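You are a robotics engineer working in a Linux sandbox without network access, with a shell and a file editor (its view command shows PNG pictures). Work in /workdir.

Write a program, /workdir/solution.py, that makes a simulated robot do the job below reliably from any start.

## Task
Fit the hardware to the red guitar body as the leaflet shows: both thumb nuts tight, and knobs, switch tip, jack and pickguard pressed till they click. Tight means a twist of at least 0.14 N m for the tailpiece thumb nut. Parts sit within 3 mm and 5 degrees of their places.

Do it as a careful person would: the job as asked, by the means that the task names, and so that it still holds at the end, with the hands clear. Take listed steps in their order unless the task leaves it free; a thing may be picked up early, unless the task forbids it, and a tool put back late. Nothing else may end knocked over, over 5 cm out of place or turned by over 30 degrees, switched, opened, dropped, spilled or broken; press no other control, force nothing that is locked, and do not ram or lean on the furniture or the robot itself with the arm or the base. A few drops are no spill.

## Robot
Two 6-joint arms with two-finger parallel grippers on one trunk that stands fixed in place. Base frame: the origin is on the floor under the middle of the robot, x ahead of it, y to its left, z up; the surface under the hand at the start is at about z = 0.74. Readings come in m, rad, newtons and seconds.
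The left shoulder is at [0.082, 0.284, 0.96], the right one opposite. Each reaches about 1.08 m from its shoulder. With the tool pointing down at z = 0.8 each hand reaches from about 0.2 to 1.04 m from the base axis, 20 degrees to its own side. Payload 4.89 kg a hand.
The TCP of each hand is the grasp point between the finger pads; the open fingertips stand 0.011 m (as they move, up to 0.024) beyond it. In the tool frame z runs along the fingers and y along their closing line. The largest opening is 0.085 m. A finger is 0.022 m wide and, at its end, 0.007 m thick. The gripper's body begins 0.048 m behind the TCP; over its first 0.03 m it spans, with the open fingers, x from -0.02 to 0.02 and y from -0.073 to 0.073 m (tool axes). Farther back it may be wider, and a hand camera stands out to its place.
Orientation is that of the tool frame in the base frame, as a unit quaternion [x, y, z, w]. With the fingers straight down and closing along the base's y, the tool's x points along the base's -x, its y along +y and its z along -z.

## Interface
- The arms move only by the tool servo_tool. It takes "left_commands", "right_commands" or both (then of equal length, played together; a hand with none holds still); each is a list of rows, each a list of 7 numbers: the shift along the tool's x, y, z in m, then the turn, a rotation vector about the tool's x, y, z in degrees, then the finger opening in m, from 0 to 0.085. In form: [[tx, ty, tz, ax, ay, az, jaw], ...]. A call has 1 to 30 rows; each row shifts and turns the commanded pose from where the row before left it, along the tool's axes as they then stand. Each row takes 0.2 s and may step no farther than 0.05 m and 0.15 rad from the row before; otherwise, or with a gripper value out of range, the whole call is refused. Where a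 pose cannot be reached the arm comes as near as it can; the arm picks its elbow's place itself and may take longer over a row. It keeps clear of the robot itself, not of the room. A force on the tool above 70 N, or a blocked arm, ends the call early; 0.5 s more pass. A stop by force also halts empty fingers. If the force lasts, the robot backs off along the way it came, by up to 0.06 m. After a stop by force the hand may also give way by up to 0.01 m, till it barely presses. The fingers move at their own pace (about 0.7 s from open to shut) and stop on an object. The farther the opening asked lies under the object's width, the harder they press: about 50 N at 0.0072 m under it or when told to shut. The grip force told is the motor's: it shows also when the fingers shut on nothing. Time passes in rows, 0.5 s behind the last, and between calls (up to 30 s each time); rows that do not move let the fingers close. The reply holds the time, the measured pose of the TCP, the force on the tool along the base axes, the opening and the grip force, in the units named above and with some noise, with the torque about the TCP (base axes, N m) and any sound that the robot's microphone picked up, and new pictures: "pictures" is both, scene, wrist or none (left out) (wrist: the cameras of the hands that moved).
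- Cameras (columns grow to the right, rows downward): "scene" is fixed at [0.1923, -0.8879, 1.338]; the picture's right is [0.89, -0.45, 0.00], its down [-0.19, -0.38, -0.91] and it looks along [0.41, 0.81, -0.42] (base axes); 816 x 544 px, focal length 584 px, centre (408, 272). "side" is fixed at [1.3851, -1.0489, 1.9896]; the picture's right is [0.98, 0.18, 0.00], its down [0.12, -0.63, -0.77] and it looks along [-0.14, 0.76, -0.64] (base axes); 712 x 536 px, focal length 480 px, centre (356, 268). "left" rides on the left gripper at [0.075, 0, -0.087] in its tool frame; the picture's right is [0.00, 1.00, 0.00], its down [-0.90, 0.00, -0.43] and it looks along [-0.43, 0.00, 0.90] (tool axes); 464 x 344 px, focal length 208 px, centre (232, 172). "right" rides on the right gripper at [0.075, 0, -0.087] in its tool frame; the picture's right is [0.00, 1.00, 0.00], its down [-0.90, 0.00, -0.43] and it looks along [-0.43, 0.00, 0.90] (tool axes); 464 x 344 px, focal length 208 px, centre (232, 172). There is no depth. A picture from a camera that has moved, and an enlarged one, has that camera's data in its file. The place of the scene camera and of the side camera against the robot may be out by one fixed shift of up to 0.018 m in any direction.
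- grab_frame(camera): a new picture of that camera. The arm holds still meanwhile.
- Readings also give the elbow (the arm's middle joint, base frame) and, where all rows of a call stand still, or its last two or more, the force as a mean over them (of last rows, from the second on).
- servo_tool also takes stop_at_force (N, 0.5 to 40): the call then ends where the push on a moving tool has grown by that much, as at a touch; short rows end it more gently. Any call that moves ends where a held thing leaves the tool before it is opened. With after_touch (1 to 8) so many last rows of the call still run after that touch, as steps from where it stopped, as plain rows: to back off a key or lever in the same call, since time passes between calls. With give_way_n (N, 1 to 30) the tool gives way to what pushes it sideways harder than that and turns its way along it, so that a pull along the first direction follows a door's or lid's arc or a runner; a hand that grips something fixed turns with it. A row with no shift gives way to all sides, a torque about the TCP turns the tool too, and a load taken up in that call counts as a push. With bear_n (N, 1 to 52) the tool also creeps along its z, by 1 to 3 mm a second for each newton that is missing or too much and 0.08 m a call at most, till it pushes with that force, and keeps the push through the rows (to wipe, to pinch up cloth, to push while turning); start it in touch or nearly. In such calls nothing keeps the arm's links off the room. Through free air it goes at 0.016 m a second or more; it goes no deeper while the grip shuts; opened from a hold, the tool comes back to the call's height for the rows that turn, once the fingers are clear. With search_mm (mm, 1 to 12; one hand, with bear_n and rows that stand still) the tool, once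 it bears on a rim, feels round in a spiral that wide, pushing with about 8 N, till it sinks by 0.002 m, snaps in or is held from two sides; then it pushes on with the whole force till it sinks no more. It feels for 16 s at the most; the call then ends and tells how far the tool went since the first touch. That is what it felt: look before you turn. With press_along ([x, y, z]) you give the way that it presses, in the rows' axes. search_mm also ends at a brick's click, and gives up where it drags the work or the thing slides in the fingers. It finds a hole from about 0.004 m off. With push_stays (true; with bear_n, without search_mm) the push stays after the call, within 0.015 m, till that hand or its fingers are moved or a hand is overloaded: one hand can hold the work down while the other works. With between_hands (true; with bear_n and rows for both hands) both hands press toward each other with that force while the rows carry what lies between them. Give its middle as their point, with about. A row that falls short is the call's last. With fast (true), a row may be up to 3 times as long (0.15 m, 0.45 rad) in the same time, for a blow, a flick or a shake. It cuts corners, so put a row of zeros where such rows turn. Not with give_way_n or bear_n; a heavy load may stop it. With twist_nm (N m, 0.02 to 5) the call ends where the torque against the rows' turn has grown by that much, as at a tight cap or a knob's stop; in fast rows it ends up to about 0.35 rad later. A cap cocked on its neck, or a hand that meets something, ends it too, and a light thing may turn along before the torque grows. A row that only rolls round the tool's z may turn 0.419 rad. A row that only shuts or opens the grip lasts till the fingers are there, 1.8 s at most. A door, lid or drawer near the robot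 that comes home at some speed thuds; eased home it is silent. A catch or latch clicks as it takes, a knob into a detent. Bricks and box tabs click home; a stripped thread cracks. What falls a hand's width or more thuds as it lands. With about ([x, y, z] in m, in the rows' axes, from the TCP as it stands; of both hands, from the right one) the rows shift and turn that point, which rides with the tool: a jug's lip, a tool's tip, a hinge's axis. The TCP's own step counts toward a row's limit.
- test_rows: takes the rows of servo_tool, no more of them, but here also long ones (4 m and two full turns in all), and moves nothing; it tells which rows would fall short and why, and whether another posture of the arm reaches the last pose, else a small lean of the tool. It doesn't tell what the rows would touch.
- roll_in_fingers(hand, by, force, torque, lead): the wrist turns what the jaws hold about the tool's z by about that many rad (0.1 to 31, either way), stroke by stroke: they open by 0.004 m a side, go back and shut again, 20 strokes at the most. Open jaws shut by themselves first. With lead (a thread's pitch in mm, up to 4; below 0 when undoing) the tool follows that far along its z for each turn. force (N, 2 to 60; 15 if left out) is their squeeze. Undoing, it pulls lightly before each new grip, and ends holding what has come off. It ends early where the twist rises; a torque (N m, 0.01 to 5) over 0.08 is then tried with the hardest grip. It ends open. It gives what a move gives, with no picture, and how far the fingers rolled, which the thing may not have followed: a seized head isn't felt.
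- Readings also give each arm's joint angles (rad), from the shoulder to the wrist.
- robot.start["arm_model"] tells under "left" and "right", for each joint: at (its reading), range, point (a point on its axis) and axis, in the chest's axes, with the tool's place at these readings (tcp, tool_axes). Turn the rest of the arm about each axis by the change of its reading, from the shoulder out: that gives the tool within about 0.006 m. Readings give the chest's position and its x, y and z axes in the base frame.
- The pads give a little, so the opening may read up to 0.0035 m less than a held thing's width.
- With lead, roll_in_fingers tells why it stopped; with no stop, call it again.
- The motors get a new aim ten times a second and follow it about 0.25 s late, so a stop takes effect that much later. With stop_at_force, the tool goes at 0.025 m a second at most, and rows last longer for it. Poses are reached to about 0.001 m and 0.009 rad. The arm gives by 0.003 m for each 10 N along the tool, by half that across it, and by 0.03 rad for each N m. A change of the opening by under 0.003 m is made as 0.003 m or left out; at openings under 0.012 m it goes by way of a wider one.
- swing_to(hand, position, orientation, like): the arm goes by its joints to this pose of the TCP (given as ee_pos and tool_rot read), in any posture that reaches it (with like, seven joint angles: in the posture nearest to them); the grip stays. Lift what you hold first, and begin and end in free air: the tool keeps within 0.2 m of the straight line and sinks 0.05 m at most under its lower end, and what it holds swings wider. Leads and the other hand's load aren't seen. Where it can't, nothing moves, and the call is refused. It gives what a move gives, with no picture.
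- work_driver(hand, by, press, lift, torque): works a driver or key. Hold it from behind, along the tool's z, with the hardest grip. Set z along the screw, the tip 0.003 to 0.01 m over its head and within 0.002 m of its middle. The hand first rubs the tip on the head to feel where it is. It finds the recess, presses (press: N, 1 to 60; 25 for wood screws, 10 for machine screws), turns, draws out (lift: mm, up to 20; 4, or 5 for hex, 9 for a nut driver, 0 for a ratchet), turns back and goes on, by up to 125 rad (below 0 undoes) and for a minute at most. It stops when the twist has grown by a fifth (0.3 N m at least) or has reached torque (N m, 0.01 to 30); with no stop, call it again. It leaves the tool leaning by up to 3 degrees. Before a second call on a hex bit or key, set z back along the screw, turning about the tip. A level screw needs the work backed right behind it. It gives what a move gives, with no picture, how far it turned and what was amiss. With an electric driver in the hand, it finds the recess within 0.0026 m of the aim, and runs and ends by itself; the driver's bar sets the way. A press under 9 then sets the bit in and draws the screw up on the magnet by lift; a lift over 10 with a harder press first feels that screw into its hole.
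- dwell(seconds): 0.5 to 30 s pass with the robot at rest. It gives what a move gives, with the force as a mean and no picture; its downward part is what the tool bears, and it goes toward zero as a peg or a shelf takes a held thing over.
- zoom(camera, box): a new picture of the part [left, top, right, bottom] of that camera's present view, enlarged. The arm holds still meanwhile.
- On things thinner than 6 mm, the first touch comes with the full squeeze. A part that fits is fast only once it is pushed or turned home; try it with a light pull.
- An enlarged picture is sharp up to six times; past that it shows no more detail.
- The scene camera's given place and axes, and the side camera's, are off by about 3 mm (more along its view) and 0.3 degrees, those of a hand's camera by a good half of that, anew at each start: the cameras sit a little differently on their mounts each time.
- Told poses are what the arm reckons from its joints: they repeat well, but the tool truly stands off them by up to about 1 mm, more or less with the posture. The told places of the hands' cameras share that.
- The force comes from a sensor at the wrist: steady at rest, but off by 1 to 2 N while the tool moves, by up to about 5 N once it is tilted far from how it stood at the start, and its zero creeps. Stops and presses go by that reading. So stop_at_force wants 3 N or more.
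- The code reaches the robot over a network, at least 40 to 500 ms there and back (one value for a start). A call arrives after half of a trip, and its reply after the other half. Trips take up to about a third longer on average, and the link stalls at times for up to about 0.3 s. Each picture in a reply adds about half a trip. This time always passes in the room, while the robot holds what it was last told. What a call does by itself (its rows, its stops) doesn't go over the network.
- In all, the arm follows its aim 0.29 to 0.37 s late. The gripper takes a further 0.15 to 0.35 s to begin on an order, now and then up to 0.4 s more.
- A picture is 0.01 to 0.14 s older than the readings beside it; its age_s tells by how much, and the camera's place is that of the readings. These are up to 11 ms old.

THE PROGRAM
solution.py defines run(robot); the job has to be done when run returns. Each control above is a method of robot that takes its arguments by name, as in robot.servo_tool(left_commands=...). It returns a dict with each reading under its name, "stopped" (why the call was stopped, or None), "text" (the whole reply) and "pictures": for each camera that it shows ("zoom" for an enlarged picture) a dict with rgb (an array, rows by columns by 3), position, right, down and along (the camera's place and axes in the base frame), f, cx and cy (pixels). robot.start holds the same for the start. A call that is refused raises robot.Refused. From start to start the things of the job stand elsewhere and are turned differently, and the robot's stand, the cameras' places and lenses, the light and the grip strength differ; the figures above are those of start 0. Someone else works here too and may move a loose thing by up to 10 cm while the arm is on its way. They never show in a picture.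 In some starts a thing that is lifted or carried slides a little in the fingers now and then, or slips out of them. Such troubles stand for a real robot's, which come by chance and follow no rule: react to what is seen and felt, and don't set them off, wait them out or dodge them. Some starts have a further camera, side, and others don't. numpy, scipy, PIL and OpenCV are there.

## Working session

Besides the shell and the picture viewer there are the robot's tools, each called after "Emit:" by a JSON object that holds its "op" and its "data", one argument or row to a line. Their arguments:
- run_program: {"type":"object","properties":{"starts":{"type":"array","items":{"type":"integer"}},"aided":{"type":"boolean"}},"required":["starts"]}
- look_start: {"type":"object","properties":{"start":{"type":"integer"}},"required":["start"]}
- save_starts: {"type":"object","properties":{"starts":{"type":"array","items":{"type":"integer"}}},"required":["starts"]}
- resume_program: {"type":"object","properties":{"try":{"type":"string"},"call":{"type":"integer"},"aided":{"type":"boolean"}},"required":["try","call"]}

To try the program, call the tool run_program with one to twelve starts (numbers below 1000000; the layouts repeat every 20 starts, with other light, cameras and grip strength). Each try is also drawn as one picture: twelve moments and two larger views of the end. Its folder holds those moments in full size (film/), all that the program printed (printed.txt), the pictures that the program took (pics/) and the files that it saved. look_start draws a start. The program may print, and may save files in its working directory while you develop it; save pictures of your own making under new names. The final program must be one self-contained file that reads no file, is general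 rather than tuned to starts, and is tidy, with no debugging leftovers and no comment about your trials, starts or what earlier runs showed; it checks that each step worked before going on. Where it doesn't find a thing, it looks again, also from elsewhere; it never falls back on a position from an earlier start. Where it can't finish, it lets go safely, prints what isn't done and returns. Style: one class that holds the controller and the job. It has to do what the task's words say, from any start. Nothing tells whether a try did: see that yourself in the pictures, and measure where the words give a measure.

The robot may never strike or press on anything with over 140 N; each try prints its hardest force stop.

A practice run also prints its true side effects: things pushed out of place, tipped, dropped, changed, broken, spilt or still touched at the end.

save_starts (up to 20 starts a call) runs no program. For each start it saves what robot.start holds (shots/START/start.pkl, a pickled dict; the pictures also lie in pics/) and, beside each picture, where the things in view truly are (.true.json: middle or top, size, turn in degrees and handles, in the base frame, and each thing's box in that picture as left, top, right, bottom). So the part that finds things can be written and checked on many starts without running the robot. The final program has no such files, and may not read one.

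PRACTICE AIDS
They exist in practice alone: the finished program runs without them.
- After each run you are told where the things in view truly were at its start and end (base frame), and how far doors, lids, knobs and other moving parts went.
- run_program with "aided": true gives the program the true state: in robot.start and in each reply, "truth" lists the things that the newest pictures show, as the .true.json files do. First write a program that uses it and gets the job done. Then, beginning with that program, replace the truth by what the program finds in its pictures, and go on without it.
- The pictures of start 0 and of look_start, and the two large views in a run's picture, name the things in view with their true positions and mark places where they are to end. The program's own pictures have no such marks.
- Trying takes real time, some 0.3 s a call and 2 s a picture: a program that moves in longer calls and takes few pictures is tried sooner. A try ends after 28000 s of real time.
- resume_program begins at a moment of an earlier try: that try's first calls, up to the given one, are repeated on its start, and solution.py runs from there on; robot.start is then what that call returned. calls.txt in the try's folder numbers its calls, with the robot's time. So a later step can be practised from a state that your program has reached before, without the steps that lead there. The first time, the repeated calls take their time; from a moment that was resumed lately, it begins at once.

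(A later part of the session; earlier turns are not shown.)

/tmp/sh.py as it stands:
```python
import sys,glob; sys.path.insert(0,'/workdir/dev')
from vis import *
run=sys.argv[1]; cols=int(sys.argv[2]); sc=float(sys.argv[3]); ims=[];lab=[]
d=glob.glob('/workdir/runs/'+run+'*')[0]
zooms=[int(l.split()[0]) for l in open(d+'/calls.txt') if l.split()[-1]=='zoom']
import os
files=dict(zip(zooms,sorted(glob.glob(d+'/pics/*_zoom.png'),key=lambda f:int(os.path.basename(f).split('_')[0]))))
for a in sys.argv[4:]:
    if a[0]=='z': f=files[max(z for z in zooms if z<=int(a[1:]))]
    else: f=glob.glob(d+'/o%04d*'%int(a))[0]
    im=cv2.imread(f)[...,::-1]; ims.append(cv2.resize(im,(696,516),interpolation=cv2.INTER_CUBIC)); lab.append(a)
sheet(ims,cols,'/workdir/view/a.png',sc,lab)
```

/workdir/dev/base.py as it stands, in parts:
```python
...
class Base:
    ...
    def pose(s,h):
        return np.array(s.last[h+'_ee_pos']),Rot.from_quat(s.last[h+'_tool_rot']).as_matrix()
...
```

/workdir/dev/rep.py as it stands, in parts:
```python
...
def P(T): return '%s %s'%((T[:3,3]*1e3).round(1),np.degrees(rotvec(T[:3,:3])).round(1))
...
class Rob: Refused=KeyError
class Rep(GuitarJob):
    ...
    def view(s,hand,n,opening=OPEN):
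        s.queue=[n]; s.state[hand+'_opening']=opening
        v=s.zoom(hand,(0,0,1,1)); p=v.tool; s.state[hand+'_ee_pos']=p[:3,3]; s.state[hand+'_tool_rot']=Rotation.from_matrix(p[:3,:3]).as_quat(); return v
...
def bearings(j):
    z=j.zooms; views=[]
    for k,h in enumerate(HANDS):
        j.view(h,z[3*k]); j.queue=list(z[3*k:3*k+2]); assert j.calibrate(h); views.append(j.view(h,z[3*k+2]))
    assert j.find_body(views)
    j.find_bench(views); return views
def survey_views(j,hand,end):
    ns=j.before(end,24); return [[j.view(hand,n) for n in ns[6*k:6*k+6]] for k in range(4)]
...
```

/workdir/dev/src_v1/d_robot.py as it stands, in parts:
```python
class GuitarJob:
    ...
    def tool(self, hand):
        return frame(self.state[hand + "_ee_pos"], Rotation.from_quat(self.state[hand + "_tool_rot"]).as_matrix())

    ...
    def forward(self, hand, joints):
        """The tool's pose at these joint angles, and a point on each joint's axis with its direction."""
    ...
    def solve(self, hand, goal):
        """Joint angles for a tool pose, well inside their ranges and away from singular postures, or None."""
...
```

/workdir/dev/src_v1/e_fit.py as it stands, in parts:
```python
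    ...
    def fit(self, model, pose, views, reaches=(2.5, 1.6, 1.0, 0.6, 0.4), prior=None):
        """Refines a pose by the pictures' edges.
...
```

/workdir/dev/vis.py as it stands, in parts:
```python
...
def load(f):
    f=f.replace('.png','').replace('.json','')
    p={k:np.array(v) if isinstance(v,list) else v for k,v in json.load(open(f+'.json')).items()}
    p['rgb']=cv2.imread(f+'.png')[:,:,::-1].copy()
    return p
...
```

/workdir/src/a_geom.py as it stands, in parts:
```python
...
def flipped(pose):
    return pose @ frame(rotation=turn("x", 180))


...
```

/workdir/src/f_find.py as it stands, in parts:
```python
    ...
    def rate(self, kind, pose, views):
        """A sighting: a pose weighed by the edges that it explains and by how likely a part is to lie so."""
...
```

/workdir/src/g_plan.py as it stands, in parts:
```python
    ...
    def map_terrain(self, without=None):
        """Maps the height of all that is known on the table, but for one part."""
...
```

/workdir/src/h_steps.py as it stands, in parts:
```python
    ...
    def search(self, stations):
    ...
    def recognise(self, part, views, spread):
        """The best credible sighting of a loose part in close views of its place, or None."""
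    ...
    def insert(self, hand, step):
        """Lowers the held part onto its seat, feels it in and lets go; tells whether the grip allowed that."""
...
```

```bash
cd /workdir && cat src/d_robot.py; sed -n 1,197p src/a_geom.py
```

```text
class GuitarJob:
    """Controls both arms and does the job. A step that goes wrong raises RuntimeError and is tried anew."""

    def __init__(self, robot):
        self.robot = robot
        self.state = dict(robot.start)
        self.jaw = dict.fromkeys(HANDS, OPEN)
        self.held = dict.fromkeys(HANDS)
        self.mount = {hand: inverse(self.tool(hand)) @ self.camera_pose(robot.start["pictures"][hand])
                      for hand in HANDS}
        self.lens = {hand: robot.start["pictures"][hand] for hand in HANDS}
        self.correction = {hand: np.eye(4) for hand in HANDS}
        self.balance = {hand: np.ones(3) for hand in HANDS}
        self.kinds = catalogue()
        self.steps = [SimpleNamespace(kind=self.kinds[name], seat=seat, fitted=None, placed=None, hand=None, fast=False)
                      for name, seat in leaflet()]
        self.sightings, self.loose, self.mistaken, self.tried_grips = [], [], [], []
        self.body = self.bench = self.terrain = None
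        self.body_skin = skin_of(edge_model(body_drawing()))
        self.slab = convex(lattice((-0.2, -0.14, -0.04), (0.2, 0.14, -0.001), 1.0))
        self.clutter = {}
        self.calibrated = dict.fromkeys(HANDS, False)
        self.body_doubted, self.lost = False, SimpleNamespace(kind=None, point=np.zeros(3))
        self.scans, self.stale = dict.fromkeys(HANDS, 0), set(HANDS)
        self.vain_searches = self.detours = 0
        self.reachable, self.seatings = {}, {}

    # ------------------------------------------------------------ the arms

    def call(self, control, **arguments):
        try:
            reply = getattr(self.robot, control)(**arguments)
        except self.robot.Refused as refusal:
            raise RuntimeError(f"{control} was refused: {refusal}") from refusal
        self.listen(reply["text"])
        self.state.update(reply)
        for hand in HANDS:
            if self.held[hand] and "left the tool" in (reply["stopped"] or "") and hand + "_commands" in arguments:
                self.held[hand].gone = True
        return reply

    def listen(self, text):
        """A snap tells that the part nearest to the fingers has come fast, a pop that it has come loose."""
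        sounds = re.findall("snap|click|pop", " ".join(re.findall("^heard.*", text, re.MULTILINE)))
        if sounds and self.body is not None:
            tips = np.array([place(self.tool(hand), (0, 0, 0.02)) for hand in HANDS])
            steps = [step for step in self.steps if step.kind.clicks]
            gaps = [np.linalg.norm(tips - (self.body @ step.seat)[:3, 3], axis=1).min() for step in steps]
            if min(gaps) < 0.08:
                steps[int(np.argmin(gaps))].fast = sounds[-1] != "pop"

    def tool(self, hand):
        return frame(self.state[hand + "_ee_pos"], Rotation.from_quat(self.state[hand + "_tool_rot"]).as_matrix())

    def opening(self, hand):
        return float(np.clip(self.state[hand + "_opening"], 0, OPEN))

    def shoulder(self, hand):
        return self.forward(hand, self.robot.start["arm_model"][hand]["at"])[1][0]

    def forward(self, hand, joints):
        """The tool's pose at these joint angles, and a point on each joint's axis with its direction."""
        arm = self.robot.start["arm_model"][hand]
        link = frame(self.state["chest position"], np.transpose(self.state["chest axes"]))
        points, axes = [], []
        for point, axis, change in zip(np.array(arm["point"]), np.array(arm["axis"]), np.subtract(joints, arm["at"])):
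            points.append(place(link, point))
            axes.append(link[:3, :3] @ axis)
            rotation = spin(axis * change)
            link = link @ frame(point - rotation @ point, rotation)
        return link @ frame(arm["tcp"], np.transpose(arm["tool_axes"])), np.array(points), np.array(axes)

    def solve(self, hand, goal):
        """Joint angles for a tool pose, well inside their ranges and away from singular postures, or None."""
        arm = self.robot.start["arm_model"][hand]
        low, high = np.transpose(arm["range"])
        joints = np.array(arm["at"])
        pose, points, axes = self.forward(hand, joints)
        if np.linalg.norm(goal[:3, 3] - 0.24 * goal[:3, 2] - points[0]) > 1.03:
            return None
        x = pose[:3, :3].T @ aligning(goal[:3, 2], pose[:3, 2]) @ goal[:3, 0]
        joints[6] += np.arctan2(x[1], x[0]) * np.sign(axes[6] @ pose[:3, 2])
        for _ in range(20):
            pose, points, axes = self.forward(hand, joints)
            error = np.r_[goal[:3, 3] - pose[:3, 3], 0.3 * rotvec(goal[:3, :3] @ pose[:3, :3].T)]
            if np.linalg.norm(error) < 0.3 * MM:
                joints[6] = (joints[6] + np.pi) % (2 * np.pi) - np.pi
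                inside = np.all((high == low) | ((joints > low + 0.15) & (joints < high - 0.15)))
                return joints if inside and joints[3] > 0.25 and 0.45 < joints[5] < np.pi - 0.45 else None
            jacobian = np.c_[np.cross(axes, pose[:3, 3] - points), 0.3 * axes].T
            step = jacobian.T @ np.linalg.solve(jacobian @ jacobian.T + 1e-5 * np.eye(6), error)
            joints = joints + step * min(1, 0.5 / np.abs(step).max())
            joints[3] = max(joints[3], 0.1)
        return None

    def servo(self, hand, poses, rest=0, **options):
        """Runs the tool through poses, one a row, and then rests; stops early where a call is stopped."""
        path = [self.tool(hand)] + list(poses)
        steps = [inverse(a) @ b for a, b in zip(path, path[1:])] + [np.eye(4)] * rest
        rows = [[*step[:3, 3].tolist(), *np.degrees(rotvec(step[:3, :3])).tolist(), float(self.jaw[hand])]
                for step in steps]
        for first in range(0, len(rows), 30):
            reply = self.call("servo_tool", **{hand + "_commands": rows[first:first + 30]}, **options)
            if reply["stopped"]:
                break
        return reply

    @staticmethod
    def line(start, goal, pace):
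        """Poses along the straight way to the goal, at most pace apart."""
        shift, turned = goal[:3, 3] - start[:3, 3], rotvec(goal[:3, :3] @ start[:3, :3].T)
        count = int(max(np.linalg.norm(shift) / pace, np.linalg.norm(turned) / 0.13)) + 1
        return [frame(start[:3, 3] + share * shift, spin(share * turned) @ start[:3, :3])
                for share in np.arange(1, count + 1) / count]

    def through(self, corners, pace):
        return [pose for a, b in zip(corners, corners[1:]) if not np.allclose(a, b) for pose in self.line(a, b, pace)]

    def go(self, hand, poses, rest=1):
        """Moves through free air and makes sure that the tool got there."""
        reply = self.servo(hand, poses, rest)
        if reply["stopped"]:
            raise RuntimeError(f"the {hand} hand was stopped: {reply['stopped']}")
        if self.missed(hand, poses[-1]) > 6 * MM:
            self.servo(hand, self.line(self.tool(hand), poses[-1], 0.02), 2)
            if self.missed(hand, poses[-1]) > 6 * MM:
                raise RuntimeError(f"the {hand} hand fell short of its goal")

    def missed(self, hand, goal):
        error = inverse(self.tool(hand)) @ goal
        return np.linalg.norm(error[:3, 3]) + 0.05 * np.linalg.norm(rotvec(error[:3, :3]))

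    def glide(self, hand, goal, pace=0.02):
        self.go(hand, self.line(self.tool(hand), goal, pace))

    def settle(self, hand, goal):
        """Brings the tool exactly to a nearby goal."""
        for _ in range(4):
            self.go(hand, self.line(self.tool(hand), goal, 0.01), rest=3)
            if self.missed(hand, goal) < 0.25 * MM:
                break

    def feel(self, hand, goal, force, pace=1 * MM):
        """Creeps toward the goal and tells whether a touch ended the move."""
        reply = self.servo(hand, self.line(self.tool(hand), goal, pace), rest=1, stop_at_force=force)
        return bool(reply["stopped"])

    def ease_off(self, hand):
        """Takes the load off the tool, which would else spring forward as the fingers open."""
        for _ in range(6):
            tool, force = self.tool(hand), np.array(self.state[hand + "_force"])
            if np.linalg.norm(force) < 6.5:
                break
            give = 0.12 * MM * (force + tool[:3, 2] * (force @ tool[:3, 2]))
            self.servo(hand, self.line(tool, shifted(tool, give), 3 * MM), rest=2)

    def bear_down(self, hand, force, **options):
        self.servo(hand, [], rest=10, bear_n=force, press_along=(self.tool(hand)[:3, :3].T @ -UP).tolist(), **options)
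        self.ease_off(hand)

    def set_jaw(self, hand, opening):
        self.jaw[hand] = float(np.clip(opening, 0, OPEN))
        self.servo(hand, [], rest=3)

    def within_reach(self, hand, pose):
        """The pose, drawn in toward the shoulder as far as it takes for the arm to reach it."""
        outward = (pose[:3, 3] - self.shoulder(hand)) * (1, 1, 0)
        pulls = np.arange(0, np.linalg.norm(outward) - 0.72, 0.01)
        poses = (shifted(pose, -pull * unit(outward)) for pull in pulls)
        return next((one for one in poses if self.solve(hand, one) is not None), pose)

    def way_to(self, hand, goal):
        """Poses along the straight way to the goal, in which the tool turns as the joints would turn it."""
        start, joints = self.tool(hand), np.array(self.state[hand + "_joint angles"])
        target = self.solve(hand, goal)
        if target is None:
            raise RuntimeError(f"the {hand} hand cannot reach its goal")
        shift, change = goal[:3, 3] - start[:3, 3], target - joints
        count = int(max(np.linalg.norm(shift) / 0.04, np.abs(change).max() / 0.125)) + 1
        return [start] + [frame(start[:3, 3] + share * shift, self.forward(hand, joints + share * change)[0][:3, :3])
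                          for share in np.arange(1, count) / count] + [goal]

    def travel(self, hand, goal, margin=12 * MM):
        """Goes to the goal over everything on the way, no higher than need be."""
        way, level = self.way_to(hand, goal), 0.0
        for _ in range(4):
            across = [self.within_reach(hand, shifted(pose, max(level - pose[2, 3], 0) * UP)) for pose in way]
            probes = np.array(self.through(across, 0.01))
            lack = margin - self.room_on_way(hand, probes)
            if lack.max() < 0.5 * MM:
                break
            level = max(level, (probes[:, 2, 3] + lack).max())
        low = self.room_on_way(hand, goal[None])[0] < 0
        self.go(hand, self.through([way[0], across[0]], 0.025) + self.through(across, 0.045)
                + ([] if low else self.through([across[-1], goal], 0.025)), rest=2)
        if low and self.feel(hand, goal, 7, 5 * MM):
            self.bumped(hand)

    def bumped(self, hand):
        """Maps something unknown under the fingers, till the table is searched again, and gives up the move."""
        tips = place(self.tool(hand), (0, 0, 0.02))
        lump = tips + lattice((-0.025, -0.025, 0), (0.025, 0.025, 0), 2.5 * MM)
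        self.clutter["bumps"] = np.vstack([self.clutter.get("bumps", lump), lump])
        self.stale.add(self.side_of(tips))
        self.map_terrain()
        raise RuntimeError(f"something is in the way of the {hand} hand")

    def park(self, hand):
        """Takes the empty hand up and out to its own side."""
        goal = frame((0.42, 0.56 * SIDE[hand], self.bench[2, 3] + 0.25), pointing_down())
        if self.missed(hand, goal) > 0.02:
            self.travel(hand, goal, 0.04)

    def use(self, hand):
        self.park(OTHER[hand])

    # ------------------------------------------------------------ the hand cameras

    @staticmethod
    def camera_pose(picture):
        axes = np.c_[picture["right"], picture["down"], picture["along"]]
        return frame(picture["position"], Rotation.from_matrix(axes).as_matrix())

    def camera(self, hand, tool):
        """The hand's camera at a tool pose, without a picture."""
        lens = self.lens[hand]
        return SimpleNamespace(pose=tool @ self.mount[hand] @ self.correction[hand], f=lens["f"],
                               centre=np.array([lens["cx"], lens["cy"]]), size=np.array(lens["rgb"].shape[1::-1]))

    def hand_shapes(self, hand, tool):
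        return [moved(tool, convex(lattice(low, high, 1.0))) for low, high in hand_boxes(self.opening(hand))[:7]]

    def zoom(self, hand, box):
        picture = self.call("zoom", camera=hand, box=[int(round(side)) for side in box])["pictures"]["zoom"]
        told = self.camera_pose(picture)
        tool = told @ inverse(self.mount[hand])
        return SimpleNamespace(rgb=picture["rgb"], pose=told @ self.correction[hand], f=picture["f"],
                               centre=np.array([picture["cx"], picture["cy"]]), tool=tool, hand=hand,
                               blockers=self.hand_shapes(hand, tool), blurred={}, edges=None)

    def zoom_on(self, hand, points, border=6 * MM):
        """An enlarged picture that takes in these points, with a border round them."""
        camera = self.camera(hand, self.tool(hand))
        pixels = project(camera, points).clip(0, camera.size)
        low, high = pixels.min(axis=0), pixels.max(axis=0)
        extent = high - low + 2 * border * camera.f / np.linalg.norm(np.mean(points, axis=0) - camera.pose[:3, 3])
        half = camera.size / 2 * np.clip((extent / camera.size).max(), 1 / 6, 1)
        middle = ((low + high) / 2).clip(half, camera.size - half)
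        return self.zoom(hand, np.r_[middle - half, middle + half])

    def calibrate(self, hand):
        """Finds how the camera sits on its mount from where it sees the open finger pads."""
        back = inverse(self.mount[hand] @ self.correction[hand])
        pads = edge_model([placed(pad, back[:3, :3], back[:3, 3] / MM) for pad in pad_drawing()])
        camera = self.camera(hand, self.tool(hand))
        views = [self.zoom_on(hand, place(camera.pose, shape.corners), 4 * MM) for shape in pads.solids.values()]
        for view in views:
            view.pose, view.blockers = np.eye(4), []
        prior = (np.eye(4), np.eye(3), (3, 3, 3, 0.12, 0.12, 0.12))
        fits = [self.fit(pads, frame(shift * MM), views, (4, 2.5, 1.6, 1, 0.6, 0.4, 0.25), prior)
                for shift in lattice((-6, -6, -6), (6, 6, 6), 3.0)]
        scores = [self.agreement(pads, pose, views)[0] for pose in fits]
        if max(scores) > 0.62:
            self.correction[hand] = self.correction[hand] @ inverse(fits[int(np.argmax(scores))])
        return max(scores) > 0.62

"""Fits the hardware to the guitar body in the order of the leaflet.

Every part and the body have an edge model that is fitted to zoomed pictures
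of the hand cameras. A part that lies badly is first pushed clear, set down
upright on the board or given to the other hand. Each part is measured again
in the fingers, lowered onto its place under force control, screwed down or
pressed till it clicks, and checked by eye before the next one is taken. At the
end the whole guitar is looked over once more.

Lengths are metres, except in the drawings of the parts, which are millimetres.
Poses are 4 x 4 matrices.
"""
import contextlib
import itertools
import re
from types import SimpleNamespace

import cv2
import numpy as np
from scipy import ndimage, signal
from scipy.spatial import ConvexHull, cKDTree
from scipy.spatial.transform import Rotation

MM = 0.001
HANDS = ("left", "right")
SIDE = {"left": 1, "right": -1}
OTHER = {"left": "right", "right": "left"}
UP = np.array([0.0, 0.0, 1.0])
OPEN = 0.085
TABLE_HEIGHT = 0.74
UPRIGHT_REACH = 0.88
MAP_CORNER, MAP_SIZE = np.array([0.3, -0.8]), np.array([1000, 1600])
DETOUR = 6
PUSH, PUSH_FIELD = 0.04, (0.48, 0.14)
THIN = 6 * MM
NUT_TORQUE = 0.2
GREY = 150.0
TAKER_LOOKS = ((0, 0.035, -0.09), (0, -0.035, -0.09), (0, 0, -0.04))
WINDOW, PROBES, LEVELS = 32, 50, 5
CLEAR, GOOD_FIT = 0.26, 0.63
TROUBLES = (RuntimeError, ValueError, IndexError)


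# ---------------------------------------------------------------- geometry

def frame(position=(0, 0, 0), rotation=None):
    pose = np.eye(4)
    pose[:3, 3] = position
    if rotation is not None:
        pose[:3, :3] = rotation
    return pose


def spin(vector):
    return cv2.Rodrigues(np.array(vector, float))[0]


def rotvec(rotation):
    return Rotation.from_matrix(rotation).as_rotvec()


def turn(axis, degrees):
    return spin(np.radians(degrees) * np.eye(3)["xyz".index(axis)])


def place(pose, points):
    return np.asarray(points) @ pose[:3, :3].T + pose[:3, 3]


def inverse(pose):
    return frame(-pose[:3, :3].T @ pose[:3, 3], pose[:3, :3].T)


def shifted(pose, shift):
    return frame(pose[:3, 3] + shift, pose[:3, :3])


def unit(vectors):
    vectors = np.asarray(vectors, float)
    return vectors / np.maximum(np.linalg.norm(vectors, axis=-1, keepdims=True), 1e-12)


def angle(a, b):
    return np.degrees(np.arccos(np.clip(unit(a) @ unit(b), -1, 1)))


def aligning(a, b):
    """The smallest rotation that takes direction a to direction b."""
    axis = np.cross(a, b)
    if np.linalg.norm(axis) < 1e-9:
        axis = np.cross(a, [0.6, 0.7, 0.4])
    return spin(unit(axis) * np.radians(angle(a, b)))


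def levelled(pose):
    return frame(pose[:3, 3], aligning(pose[:3, 2], UP) @ pose[:3, :3])


def flipped(pose):
    return pose @ frame(rotation=turn("x", 180))


def heading_of(direction):
    return np.degrees(np.arctan2(direction[1], direction[0]))


def pointing_down(yaw=0.0, tilt=0.0):
    """Tool axes with the fingers down, leant away from the camera's side by tilt."""
    return turn("z", yaw) @ turn("y", 180 - tilt)


def sphere_points(count):
    k = np.arange(count) + 0.5
    z, around = 1 - 2 * k / count, k * np.pi * (3 - np.sqrt(5))
    return np.c_[np.sqrt(1 - z * z) * np.cos(around), np.sqrt(1 - z * z) * np.sin(around), z]


SIGHTS = sphere_points(200)


def direction_layer(directions):
    """Sorts level directions into eight classes, opposite ones alike."""
    return np.rint(np.arctan2(directions[..., 1], directions[..., 0]) * 8 / np.pi).astype(int) % 8


def project(view, points):
    local = place(inverse(view.pose), points)
    return view.f * local[..., :2] / np.maximum(local[..., 2:], 1e-3) + view.centre


def on_level(view, pixels, height):
    """Where the rays through these pixels meet the level plane at that height."""
    local = (np.asarray(pixels, float) - view.centre) / view.f
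    rays = local @ view.pose[:3, :2].T + view.pose[:3, 2]
    return view.pose[:3, 3] + rays * (height - view.pose[2, 3]) / np.minimum(rays[..., 2:], -1e-3)


def sample(image, pixels):
    pixels = (pixels - 0.5).astype(np.float32)
    return cv2.remap(image, pixels[..., 0], pixels[..., 1], cv2.INTER_LINEAR,
                     borderMode=cv2.BORDER_REPLICATE).astype(np.float32)


def coloured(rgb, low, high):
    """Which pixels lie within bounds on hue, saturation and value."""
    hsv = cv2.cvtColor(rgb.astype(np.float32) / 255.01, cv2.COLOR_RGB2HSV)
    return ((hsv >= low) & (np.minimum(hsv, (360, 1, 1)) <= high)).all(axis=2)


def cord_coloured(rgb):
    """Strong colours other than the browns of the table and the amber of the knobs."""
    return coloured(rgb, (0, 0.55, 0.2), (8, 1, 1)) | coloured(rgb, (44, 0.55, 0.2), (360, 1, 1))


def level_grid(low, high, spacing, height):
    return np.dstack(np.meshgrid(np.arange(low[0], high[0], spacing), np.arange(low[1], high[1], spacing), height))


def lattice(low, high, spacing):
    axes = [np.linspace(a, b, int(np.ceil((b - a) / spacing)) + 1) for a, b in zip(low, high)]
    return np.stack(np.meshgrid(*axes), axis=-1).reshape(-1, len(axes))


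def box_skin(low, high, spacing):
    grid = lattice(low, high, spacing)
    return grid[(np.isclose(grid, low) | np.isclose(grid, high)).any(axis=1)]


def in_boxes(points, boxes, margin=0.0):
    points = points[..., None, :]
    return ((points > boxes[:, 0] - margin) & (points < boxes[:, 1] + margin)).all(axis=-1).any(axis=-1)


def convex(corners):
    centre = (corners.min(axis=0) + corners.max(axis=0)) / 2
    return SimpleNamespace(corners=corners, centre=centre, radius=np.linalg.norm(corners - centre, axis=1).max(),
                           planes=np.unique(ConvexHull(corners).equations.round(7), axis=0))


def moved(pose, shape):
    normals = shape.planes[:, :3] @ pose[:3, :3].T
    return SimpleNamespace(centre=place(pose, shape.centre), radius=shape.radius,
                           planes=np.c_[normals, shape.planes[:, 3] - normals @ pose[:3, 3]])


def hidden(points, eye, shape, margin=0.0):
    """Which points a convex shape, grown by margin, hides from the eye."""
    rays, offset = unit(points - eye), shape.centre - eye
    result = offset @ offset - (rays @ offset) ** 2 < (shape.radius + 2 * abs(margin)) ** 2
    normals, levels = shape.planes[:, :3], shape.planes[:, 3] - margin
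    start = points[result] @ normals.T + levels
    rate = normals @ eye + levels - start
    cut = -start / np.where(np.abs(rate) < 1e-12, 1e-12, rate)
    enter = np.where(rate < 0, cut, 0.0).max(axis=1)
    leave = np.where(rate > -1e-12, cut, 1.0).min(axis=1)
    result[result] = np.maximum(enter, 0) < np.minimum(leave, 1)
    return result
```

```bash
cd /workdir && cat > /tmp/r441.py <<'EOF'
import sys; sys.path.insert(0,'/workdir/dev')
from rep import *
import rep,pickle,glob
def mk(run,fallback):
    j=Rep.__new__(Rep); j.dir=glob.glob('/workdir/runs/'+run+'*')[0]; j.start=int(j.dir.split('start')[1]); r=Rob()
    r.start=pickle.load(open(f'/workdir/shots/{j.start}/start.pkl','rb'))
    return Rep(run)
for run,ns in (('037_start441',(114,116,118)),('036_start439',(127,129,131))):
    j=Rep(run); bearings(j)
    st={'left':survey_views(j,'left',37),'right':survey_views(j,'right',66)}
    j.search(st)
    k=j.kinds['cream pickup']
    for s in j.sightings:
        if s.kind is k: print('survey',P(s.pose),'up %.2f share %.2f rating %.2f'%(s.pose[2,2],s.share,s.rating), any(s is o for o in j.loose))
    part=[p for p in j.loose if p.kind is k][0]
    views=[j.view('left',n) for n in ns]
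    j.map_terrain(without=part)
    seen=j.recognise(part,views,0)
    print('seen',P(seen.pose),'up %.2f share %.2f rating %.2f'%(seen.pose[2,2],seen.share,seen.rating))
    for p in (seen.pose,flipped(seen.pose)):
        s=j.rate(k,j.fit(k.model,p,views),views); print('  up %.2f share %.2f rating %.2f'%(s.pose[2,2],s.share,s.rating))
EOF
ls shots | tr '\n' ' '; ls shots/441 shots/439 2>&1 | head
```

```text
0 1 10 100 101 102 103 104 105 106 108 109 11 110 111 112 12 13 14 15 16 17 18 19 2 3 300 301 302 303 304 305 306 307 308 309 310 311 312 313 314 315 316 317 318 319 320 321 322 323 324 325 326 327 328 329 330 331 332 333 334 335 336 337 338 339 4 400 403 408 413 415 417 418 419 5 6 7 8 9 ls: cannot access 'shots/441': No such file or directory
ls: cannot access 'shots/439': No such file or directory
```

Emit:
{"op": "save_starts", "data": {
  "starts": [441,439,431,444,446,456,452,420,428,423,422,425]
}}

```text
shots/441: start.pkl, pics/000_scene.true.json, pics/000_right.true.json, pics/000_left.true.json, pics/000_side.true.json
shots/439: start.pkl, pics/000_scene.true.json, pics/000_right.true.json, pics/000_left.true.json, pics/000_side.true.json
shots/431: start.pkl, pics/000_scene.true.json, pics/000_right.true.json, pics/000_left.true.json, pics/000_side.true.json
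shots/444: start.pkl, pics/000_scene.true.json, pics/000_right.true.json, pics/000_left.true.json, pics/000_side.true.json
shots/446: start.pkl, pics/000_scene.true.json, pics/000_right.true.json, pics/000_left.true.json, pics/000_side.true.json
shots/456: start.pkl, pics/000_scene.true.json, pics/000_right.true.json, pics/000_left.true.json, pics/000_side.true.json
shots/452: start.pkl, pics/000_scene.true.json, pics/000_right.true.json, pics/000_left.true.json, pics/000_side.true.json
shots/420: start.pkl, pics/000_scene.true.json, pics/000_right.true.json, pics/000_left.true.json, pics/000_side.true.json
shots/428: start.pkl, pics/000_scene.true.json, pics/000_right.true.json, pics/000_left.true.json, pics/000_side.true.json
shots/423: start.pkl, pics/000_scene.true.json, pics/000_right.true.json, pics/000_left.true.json, pics/000_side.true.json
shots/422: start.pkl, pics/000_scene.true.json, pics/000_right.true.json, pics/000_left.true.json, pics/000_side.true.json
shots/425: start.pkl, pics/000_scene.true.json, pics/000_right.true.json, pics/000_left.true.json, pics/000_side.true.json
```

View /workdir/runs/037_start441/film/06_218s.png

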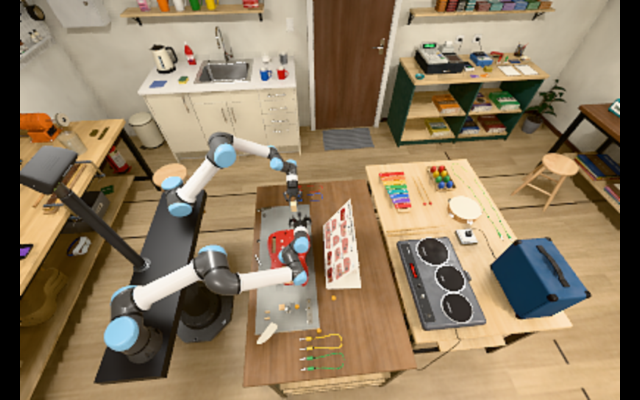

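```bash
cd /workdir && OMP_NUM_THREADS=1 timeout 550 python3 /tmp/r441.py
```

```text
survey [772.  316.5 762.8] [-108.1 -142.3    1.7] up -1.00 share 0.86 rating 0.44 True
seen [771.9 316.3 762.6] [-108.6 -142.6    1.3] up -1.00 share 0.80 rating 0.22
  up -1.00 share 0.80 rating 0.22
  up 1.00 share 0.69 rating 0.39
survey [1032.9  334.5  752.8] [ 0.1 -0.3 89.9] up 1.00 share 0.70 rating 0.40 TrueTraceback (most recent call last):
  File "/tmp/r441.py", line 19, in <module>
    print('seen',P(seen.pose),'up %.2f share %.2f rating %.2f'%(seen.pose[2,2],seen.share,seen.rating))
                   ^^^^^^^^^
AttributeError: 'NoneType' object has no attribute 'pose'
```

```bash
cd /workdir && cat > /tmp/r441b.py <<'EOF'
import sys; sys.path.insert(0,'/workdir/dev')
from rep import *
np.set_printoptions(precision=3,suppress=True,linewidth=200)
j=Rep('037_start441'); bearings(j)
print(j.robot.start['arm_model']['right'])
st=j.clutter['stand']; print('stand',st.min(0),st.max(0))
for h,n in (('left',137),('right',143),('right',148),('left',156),('right',162),('right',167),('right',172)):
    v=j.view(h,n); q=j.solve(h,v.tool); print(n,h,v.tool[:3,3],'z',v.tool[:3,2],'x',v.tool[:3,0],'q',q)
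    if q is not None:
        _,pts,ax=j.forward(h,q); print(np.c_[pts,ax])
EOF
OMP_NUM_THREADS=1 python3 /tmp/r441b.py; sed -n 60,151p src/b_draw.py
```

```text
{'at': [0.25325, 0.09268, 0.0, 1.60937, 1.70344, 1.5701, 0.25377], 'range': [[-2.96706, 2.96706], [-1.65806, 1.95477], [0.0, 0.0], [0.03491, 2.86234], [-1.15192, 4.76475], [-2.96706, 2.96706], [-3.05433, 3.05433]], 'point': [[0.06, -0.42, 0.0], [0.0254, -0.2864, 0.0], [0.0254, -0.2864, 0.0], [0.0964, -0.4034, 0.4232], [0.4726, -0.306, 0.3719], [0.4407, -0.183, 0.3719], [0.5377, -0.1579, 0.272]], 'axis': [[0.0, 0.0, 1.0], [-0.2506, 0.9681, 0.0], [0.0, 0.0, 0.0], [-0.2506, 0.9681, 0.0], [0.2506, -0.9681, 0.0], [-0.9681, -0.2506, -0.0013], [0.0011, 0.001, -1.0]], 'slides': [False, False, False, False, False, False, False], 'tcp': [0.5378, -0.1577, 0.1299], 'tool_axes': [[-1.0, 0.0005, -0.0011], [0.0005, 1.0, 0.001], [0.0011, 0.001, -1.0]]}
stand [ 0.924 -0.225  0.748] [1.148 0.213 1.013]
137 left [0.774 0.348 0.82 ] z [ 0.002 -0.921 -0.39 ] x [ 0.01  -0.39   0.921] q [-0.393  0.902  0.     1.333  1.502  0.553  0.767]
[[ 0.06   0.42   0.96   0.     0.    -1.   ]
 [ 0.113  0.293  0.96  -0.383  0.924  0.   ]
 [ 0.113  0.293  0.96   0.     0.     0.   ]
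 [ 0.371  0.541  1.223 -0.383  0.924 -0.   ]
 [ 0.656  0.66   0.982  0.383 -0.924 -0.   ]
 [ 0.705  0.542  0.982  0.687  0.285 -0.669]
 [ 0.774  0.479  0.876 -0.002  0.921  0.39 ]]
143 right [0.81  0.211 0.855] z [-0.012  0.934 -0.356] x [0.006 0.356 0.934] q [0.336 1.357 0.    0.671 2.722 0.482 2.335]
[[ 0.06  -0.42   0.96   0.     0.     1.   ]
 [ 0.014 -0.29   0.96  -0.329  0.944  0.   ]
 [ 0.014 -0.29   0.96   0.     0.     0.   ]
 [ 0.45  -0.277  1.05  -0.329  0.944  0.   ]
 [ 0.782 -0.161  0.877  0.329 -0.944 -0.   ]
 [ 0.74  -0.041  0.877 -0.726 -0.253 -0.64 ]
 [ 0.812  0.078  0.906 -0.012  0.934 -0.356]]
148 right [0.74  0.211 0.856] z [-0.017  0.936 -0.353] x [0.008 0.353 0.936] q [0.365 1.207 0.    1.013 2.953 0.494 2.382]
[[ 0.06  -0.42   0.96   0.     0.     1.   ]
 [ 0.011 -0.291  0.96  -0.356  0.934  0.   ]
 [ 0.011 -0.291  0.96   0.     0.     0.   ]
 [ 0.428 -0.272  1.111 -0.356  0.934 -0.   ]
 [ 0.72  -0.161  0.874  0.356 -0.934  0.   ]
 [ 0.675 -0.042  0.874 -0.694 -0.265 -0.669]
 [ 0.743  0.078  0.906 -0.017  0.936 -0.353]]
156 left [0.773 0.364 0.823] z [ 0.001 -0.873 -0.488] x [-0.002 -0.488  0.873] q [-0.399  0.863  0.     1.36   1.617  0.636  0.858]
[[ 0.06   0.42   0.96   0.     0.    -1.   ]
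 [ 0.114  0.293  0.96  -0.388  0.921  0.   ]
 [ 0.114  0.293  0.96   0.     0.     0.   ]
 [ 0.36   0.539  1.236 -0.388  0.921 -0.   ]
 [ 0.648  0.66   0.998  0.388 -0.921 -0.   ]
 [ 0.697  0.543  0.998  0.757  0.319 -0.569]
 [ 0.773  0.488  0.893 -0.001  0.873  0.488]]
162 right [0.808 0.235 0.875] z [ 0.006  0.873 -0.488] x [-0.002  0.488  0.873] q [0.381 1.293 0.    0.641 2.53  0.63  2.263]
[[ 0.06  -0.42   0.96   0.     0.     1.   ]
 [ 0.008 -0.292  0.96  -0.372  0.928  0.   ]
 [ 0.008 -0.292  0.96   0.     0.     0.   ]
 [ 0.437 -0.261  1.076 -0.372  0.928  0.   ]
 [ 0.777 -0.125  0.937  0.372 -0.928 -0.   ]
 [ 0.729 -0.007  0.937 -0.769 -0.308 -0.56 ]
 [ 0.807  0.111  0.944  0.006  0.873 -0.488]]
167 right [0.738 0.234 0.874] z [ 0.001  0.869 -0.495] x [-0.004  0.495  0.869] q [0.413 1.128 0.    0.996 2.739 0.651 2.292]
[[ 0.06  -0.42   0.96   0.     0.     1.   ]
 [ 0.004 -0.294  0.96  -0.401  0.916  0.   ]
 [ 0.004 -0.294  0.96   0.     0.     0.   ]
 [ 0.409 -0.259  1.142 -0.401  0.916 -0.   ]
 [ 0.714 -0.126  0.936  0.401 -0.916  0.   ]
 [ 0.663 -0.009  0.936 -0.748 -0.328 -0.577]
 [ 0.738  0.111  0.944  0.001  0.869 -0.495]]
172 right [0.774 0.278 0.849] z [ 0.001  0.869 -0.495] x [-0.004  0.495  0.869] q [0.444 1.33  0.    0.639 2.616 0.669 2.332]
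[[ 0.06  -0.42   0.96   0.     0.     1.   ]
 [ 0.001 -0.295  0.96  -0.429  0.903  0.   ]
 [ 0.001 -0.295  0.96   0.     0.     0.   ]
 [ 0.43  -0.237  1.061 -0.429  0.903  0.   ]
 [ 0.756 -0.081  0.909  0.429 -0.903 -0.   ]
 [ 0.701  0.033  0.909 -0.721 -0.343 -0.602]
 [ 0.774  0.154  0.92   0.001  0.869 -0.495]]
def pocket(outline, sides=None):
    """The rim of a cavity in the face z = 0, or its first few sides."""
    ring = at_height(outline, 0)
    ahead = np.roll(ring, -1, axis=0)
    edge = (ring, ahead, np.tile(UP, (len(ring), 1)), unit(np.cross(UP, ahead - ring)), np.ones(len(ring), bool))
    return SimpleNamespace(edges=[tuple(column[:sides] for column in edge)], corners=None)


def placed(piece, rotation, shift=(0, 0, 0)):
    pose = frame(shift, rotation)
    edges = [(place(pose, start), place(pose, end), first @ rotation.T, second @ rotation.T, crease)
             for start, end, first, second, crease in piece.edges]
    return SimpleNamespace(edges=edges, corners=None if piece.corners is None else place(pose, piece.corners))


def edge_model(pieces, spacing=1.0):
    """Points along all edges of a drawing, each with its direction, its two faces and the length it counts for."""
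    columns = []
    for owner, piece in enumerate(pieces):
        weight = 2.5 if piece.corners is None and len(piece.edges[0][0]) <= 16 else 1
        for start, end, first, second, crease in piece.edges:
            length = np.linalg.norm(end - start, axis=1)
            count = np.ceil(length / spacing - 0.2).astype(int).clip(1)
            k = np.repeat(np.arange(len(start)), count)
            share = np.concatenate([(np.arange(n) + 0.5) / n for n in count])[:, None]
            columns.append(((start[k] + share * (end - start)[k]) * MM, unit(end - start)[k], first[k],
                            second[k], crease[k], weight * (length / count)[k] * MM, np.full(len(k), owner)))
    names = ("points", "tangents", "first", "second", "crease", "length", "owner")
    model = SimpleNamespace(**{n: np.concatenate(c) for n, c in zip(names, zip(*columns))})
    model.solids = {i: convex(p.corners * MM) for i, p in enumerate(pieces) if p.corners is not None}
    return model


def visible_edges(model, eye, blockers=()):
    """Indices of the model's points that show as edges from the eye (model axes)."""
    sight = unit(eye - model.points)
    first, second = (sight * model.first).sum(axis=1), (sight * model.second).sum(axis=1)
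    shows = ((first > 0) != (second > 0)) | (model.crease & (np.minimum(first, second) > 0.15))
    shows &= np.abs((sight * model.tangents).sum(axis=1)) < 0.97
    index = np.flatnonzero(shows)
    for owner, shape in model.solids.items():
        index = index[(model.owner[index] == owner) | ~hidden(model.points[index], eye, shape, -0.15 * MM)]
    for shape in blockers:
        index = index[~hidden(model.points[index], eye, shape, 0.5 * MM)]
    return index


def skin_of(model, spacing=1.5 * MM):
    """Points all over the surface of a model's solids."""
    points = [model.points[np.isin(model.owner, list(model.solids))][::2]]
    for shape in model.solids.values():
        low, high = shape.corners.min(axis=0), shape.corners.max(axis=0)
        grid = lattice(low + 0.2 * MM, high - 0.2 * MM, spacing)
        depth = (grid @ shape.planes[:, :3].T + shape.planes[:, 3]).max(axis=1)
        points.append(grid[(depth <= 0) & (depth > -spacing)])
    return np.vstack(points)


# ---------------------------------------------------------------- the hand

def fingertip_reach(opening):
    """How far the fingertips stand beyond the TCP."""
    return np.sqrt(0.057 ** 2 - (opening / 2 - 0.006) ** 2) - 0.0331


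def hand_boxes(opening):
    """The hand as boxes (low corner, high corner) in tool axes; the first four are the fingers."""
    inner, tip = opening / 2 / MM, fingertip_reach(opening) / MM
    halves = [((-11, inner, tip - 37.5), (11, inner + 7, tip)),
              ((-8, inner + 7, tip - 37.5), (8, inner + 13.5, tip - 6)),
              ((-20, inner, tip - 62), (20, inner + 33, tip - 37))]
    boxes = [np.sort(np.array(half) * [1, sign, 1], axis=0) for half in halves for sign in (1, -1)]
    wide = 64 + inner / 4
    boxes += [((-20, -wide, -86), (20, wide, -48)), ((-56, -45, -135), (38, 45, -86)),
              ((38, -16, -135), (100, 16, -84)), ((-46, -46, -240), (46, 46, -135))]
    return np.array(boxes, float) * MM


def hand_points(opening):
    """Points on the fingers' lower ends, close together, and on the rest of the hand, farther apart."""
    boxes = hand_boxes(opening)
    fingers = [box_skin(np.maximum(low, high - [1, 1, 0.021]), high, 3.6 * MM) for low, high in boxes[:4]]
    return np.vstack(fingers), np.vstack([box_skin(low, high, 14 * MM) for low, high in boxes[4:]])


def pad_drawing():
    """The two finger pads at the largest opening, in tool axes."""
    arc = np.linspace(0, np.pi / 2, 5)
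    corner = np.c_[6.3 + 4.65 * np.cos(arc), 5.95 + 4.65 * np.sin(arc)]
    profile = np.vstack([[(10.95, -26.7)], corner, corner[::-1] * [-1, 1], [(-10.95, -26.7)]])
    pad = solid((42.7, profile), (44.3, profile), (49.4, profile), sharp=(1, 2))
    return [placed(pad, np.array([[1.0, 0, 0], [0, 0, sign], [0, 1, 0]])) for sign in (1, -1)]
```

```bash
cd /workdir && grep -l "blocked" runs/*/printed.txt | xargs grep -h -c blocked | head; grep "blocked" runs/*/printed.txt | cut -c1-230 | head -20; echo; cat runs/036_start439/printed.txt; ls runs | tr '\n' ' '; echo; ls dev; nproc; free -g
```

```text
1
runs/037_start441/printed.txt:Trying again: the right hand was stopped: stopped in row 8 (right hand): the arm was blocked (forearm on something outside); the commanded pose is now the measured one.

Trying again: the cream pickup is not to be seen in the other hand.
Trying again: the cream pickup is not to be seen in the other hand.
Trying again: the left hand was stopped: stopped in row 4 (left hand): the held thing left the tool; the commanded pose is now the measured one.
Trying again: the jack slipped out of the fingers.
Trying again: the right hand was stopped: stopped in row 11 (right hand): the held thing left the tool; the commanded pose is now the measured one.
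Trying again: the right hand was stopped: stopped in row 3 (right hand): the held thing left the tool; the commanded pose is now the measured one.
All the hardware is fitted.
002_start5 003_start5 004_start0 005_start0 006_start0 006_start19 007_start21 007_start22 007_start23 007_start24 007_start25 007_start26 007_start28 007_start34 007_start35 007_start36 007_start37 007_start38 008_start40 008_start47 008_start50 008_start51 009_start7 010_start107 011_start100 011_start101 011_start102 011_start103 011_start104 011_start105 011_start106 011_start108 011_start109 011_start110 011_start111 011_start112 013_start123 013_start128 013_start130 013_start136 013_start138 013_start139 014_start140 014_start142 014_start145 014_start151 014_start153 014_start155 014_start157 014_start158 015_start140 016_start140 017_start157 018_start163 018_start164 018_start166 018_start167 018_start169 018_start171 018_start172 018_start177 019_start183 019_start184 019_start187 019_start189 019_start192 019_start197 020_start189 021_start189 022_start189 023_start200 023_start202 023_start205 023_start208 023_start210 023_start214 023_start216 023_start218 026_start218 027_start218 028_start221 028_start223 028_start224 028_start226 028_start227 028_start229 028_start231 028_start232 029_start232 030_start400 030_start403 030_start408 030_start413 030_start415 030_start417 030_start418 030_start419 032_start400 033_start400 034_start400 034_start403 034_start408 034_start419 035_start408 035_start419 036_start420 036_start422 036_start423 036_start425 036_start428 036_start439 037_start431 037_start441 037_start444 037_start446 037_start452 037_start456 
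base.py
bundle.py
cal.pkl
cal2.pkl
collect.py
collect2.py
data.py
devbase.py
ed.py
final_v1.py
final_v2.py
fitbody.py
fitfing.py
fitparts.py
guard0.py
guard1.py
guardT.pkl
lg.sh
lib.py
m0.py
offl.py
old_a_geom.py
old_b_draw.py
old_d_fit.py
p1.py
pfit.py
rep.py
see.py
snap_100.pkl
snap_101.pkl
snap_103.pkl
snap_105.pkl
snap_106.pkl
snap_108.pkl
snap_109.pkl
snap_110.pkl
snap_111.pkl
snap_112.pkl
src_v1
stat.py
t_drop.py
t_drop2.py
t_face.py
t_gplan.py
t_guard.py
t_plan.py
t_rim.py
t_rim2.py
t_rim3.py
t_survey.py
truth.py
vis.py
x1.py
x2.py
x3.py
x4.py
x5.py
x6.py
y1.py
y2.py
y3.py
y4.py
y5.py
2
               total        used        free      shared  buff/cache   available
Mem:               3           0           3           0           0           3
Swap:              0           0           0
```

```bash
cd /workdir && python3 /tmp/sh.py 036_start439 6 0.45 z121 z123 z125 z127 z129 z131 z133 z135 z137 z139 z141 z146 z150 z156 z162 z170 z188 z206; sed -n 118,156p runs/036_start439/calls.txt | tr '\n' ';'
```

```text
118 175.6 s zoom;119 187.9 s servo_tool;120 190.1 s servo_tool;121 191.5 s servo_tool;122 195.7 s servo_tool;123 200.7 s servo_tool;124 201.8 s servo_tool;125 203.8 s servo_tool;126 205.8 s servo_tool;127 206.0 s zoom;128 208.3 s servo_tool;129 208.5 s zoom;130 210.8 s servo_tool;131 211.0 s zoom;132 244.8 s servo_tool;133 246.0 s servo_tool;134 246.2 s zoom;135 248.1 s servo_tool;136 249.7 s servo_tool;137 251.3 s servo_tool;138 252.9 s servo_tool;139 256.9 s servo_tool;140 258.4 s servo_tool;141 260.0 s servo_tool;142 261.6 s servo_tool;143 263.2 s servo_tool;144 264.9 s servo_tool;145 267.8 s servo_tool;146 267.9 s zoom;147 278.2 s servo_tool;148 282.2 s servo_tool;149 283.6 s servo_tool;150 283.8 s zoom;151 289.7 s servo_tool;152 292.1 s servo_tool;153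 293.6 s servo_tool;154 295.2 s servo_tool;155 296.8 s servo_tool;156 297.0 s zoom;
```

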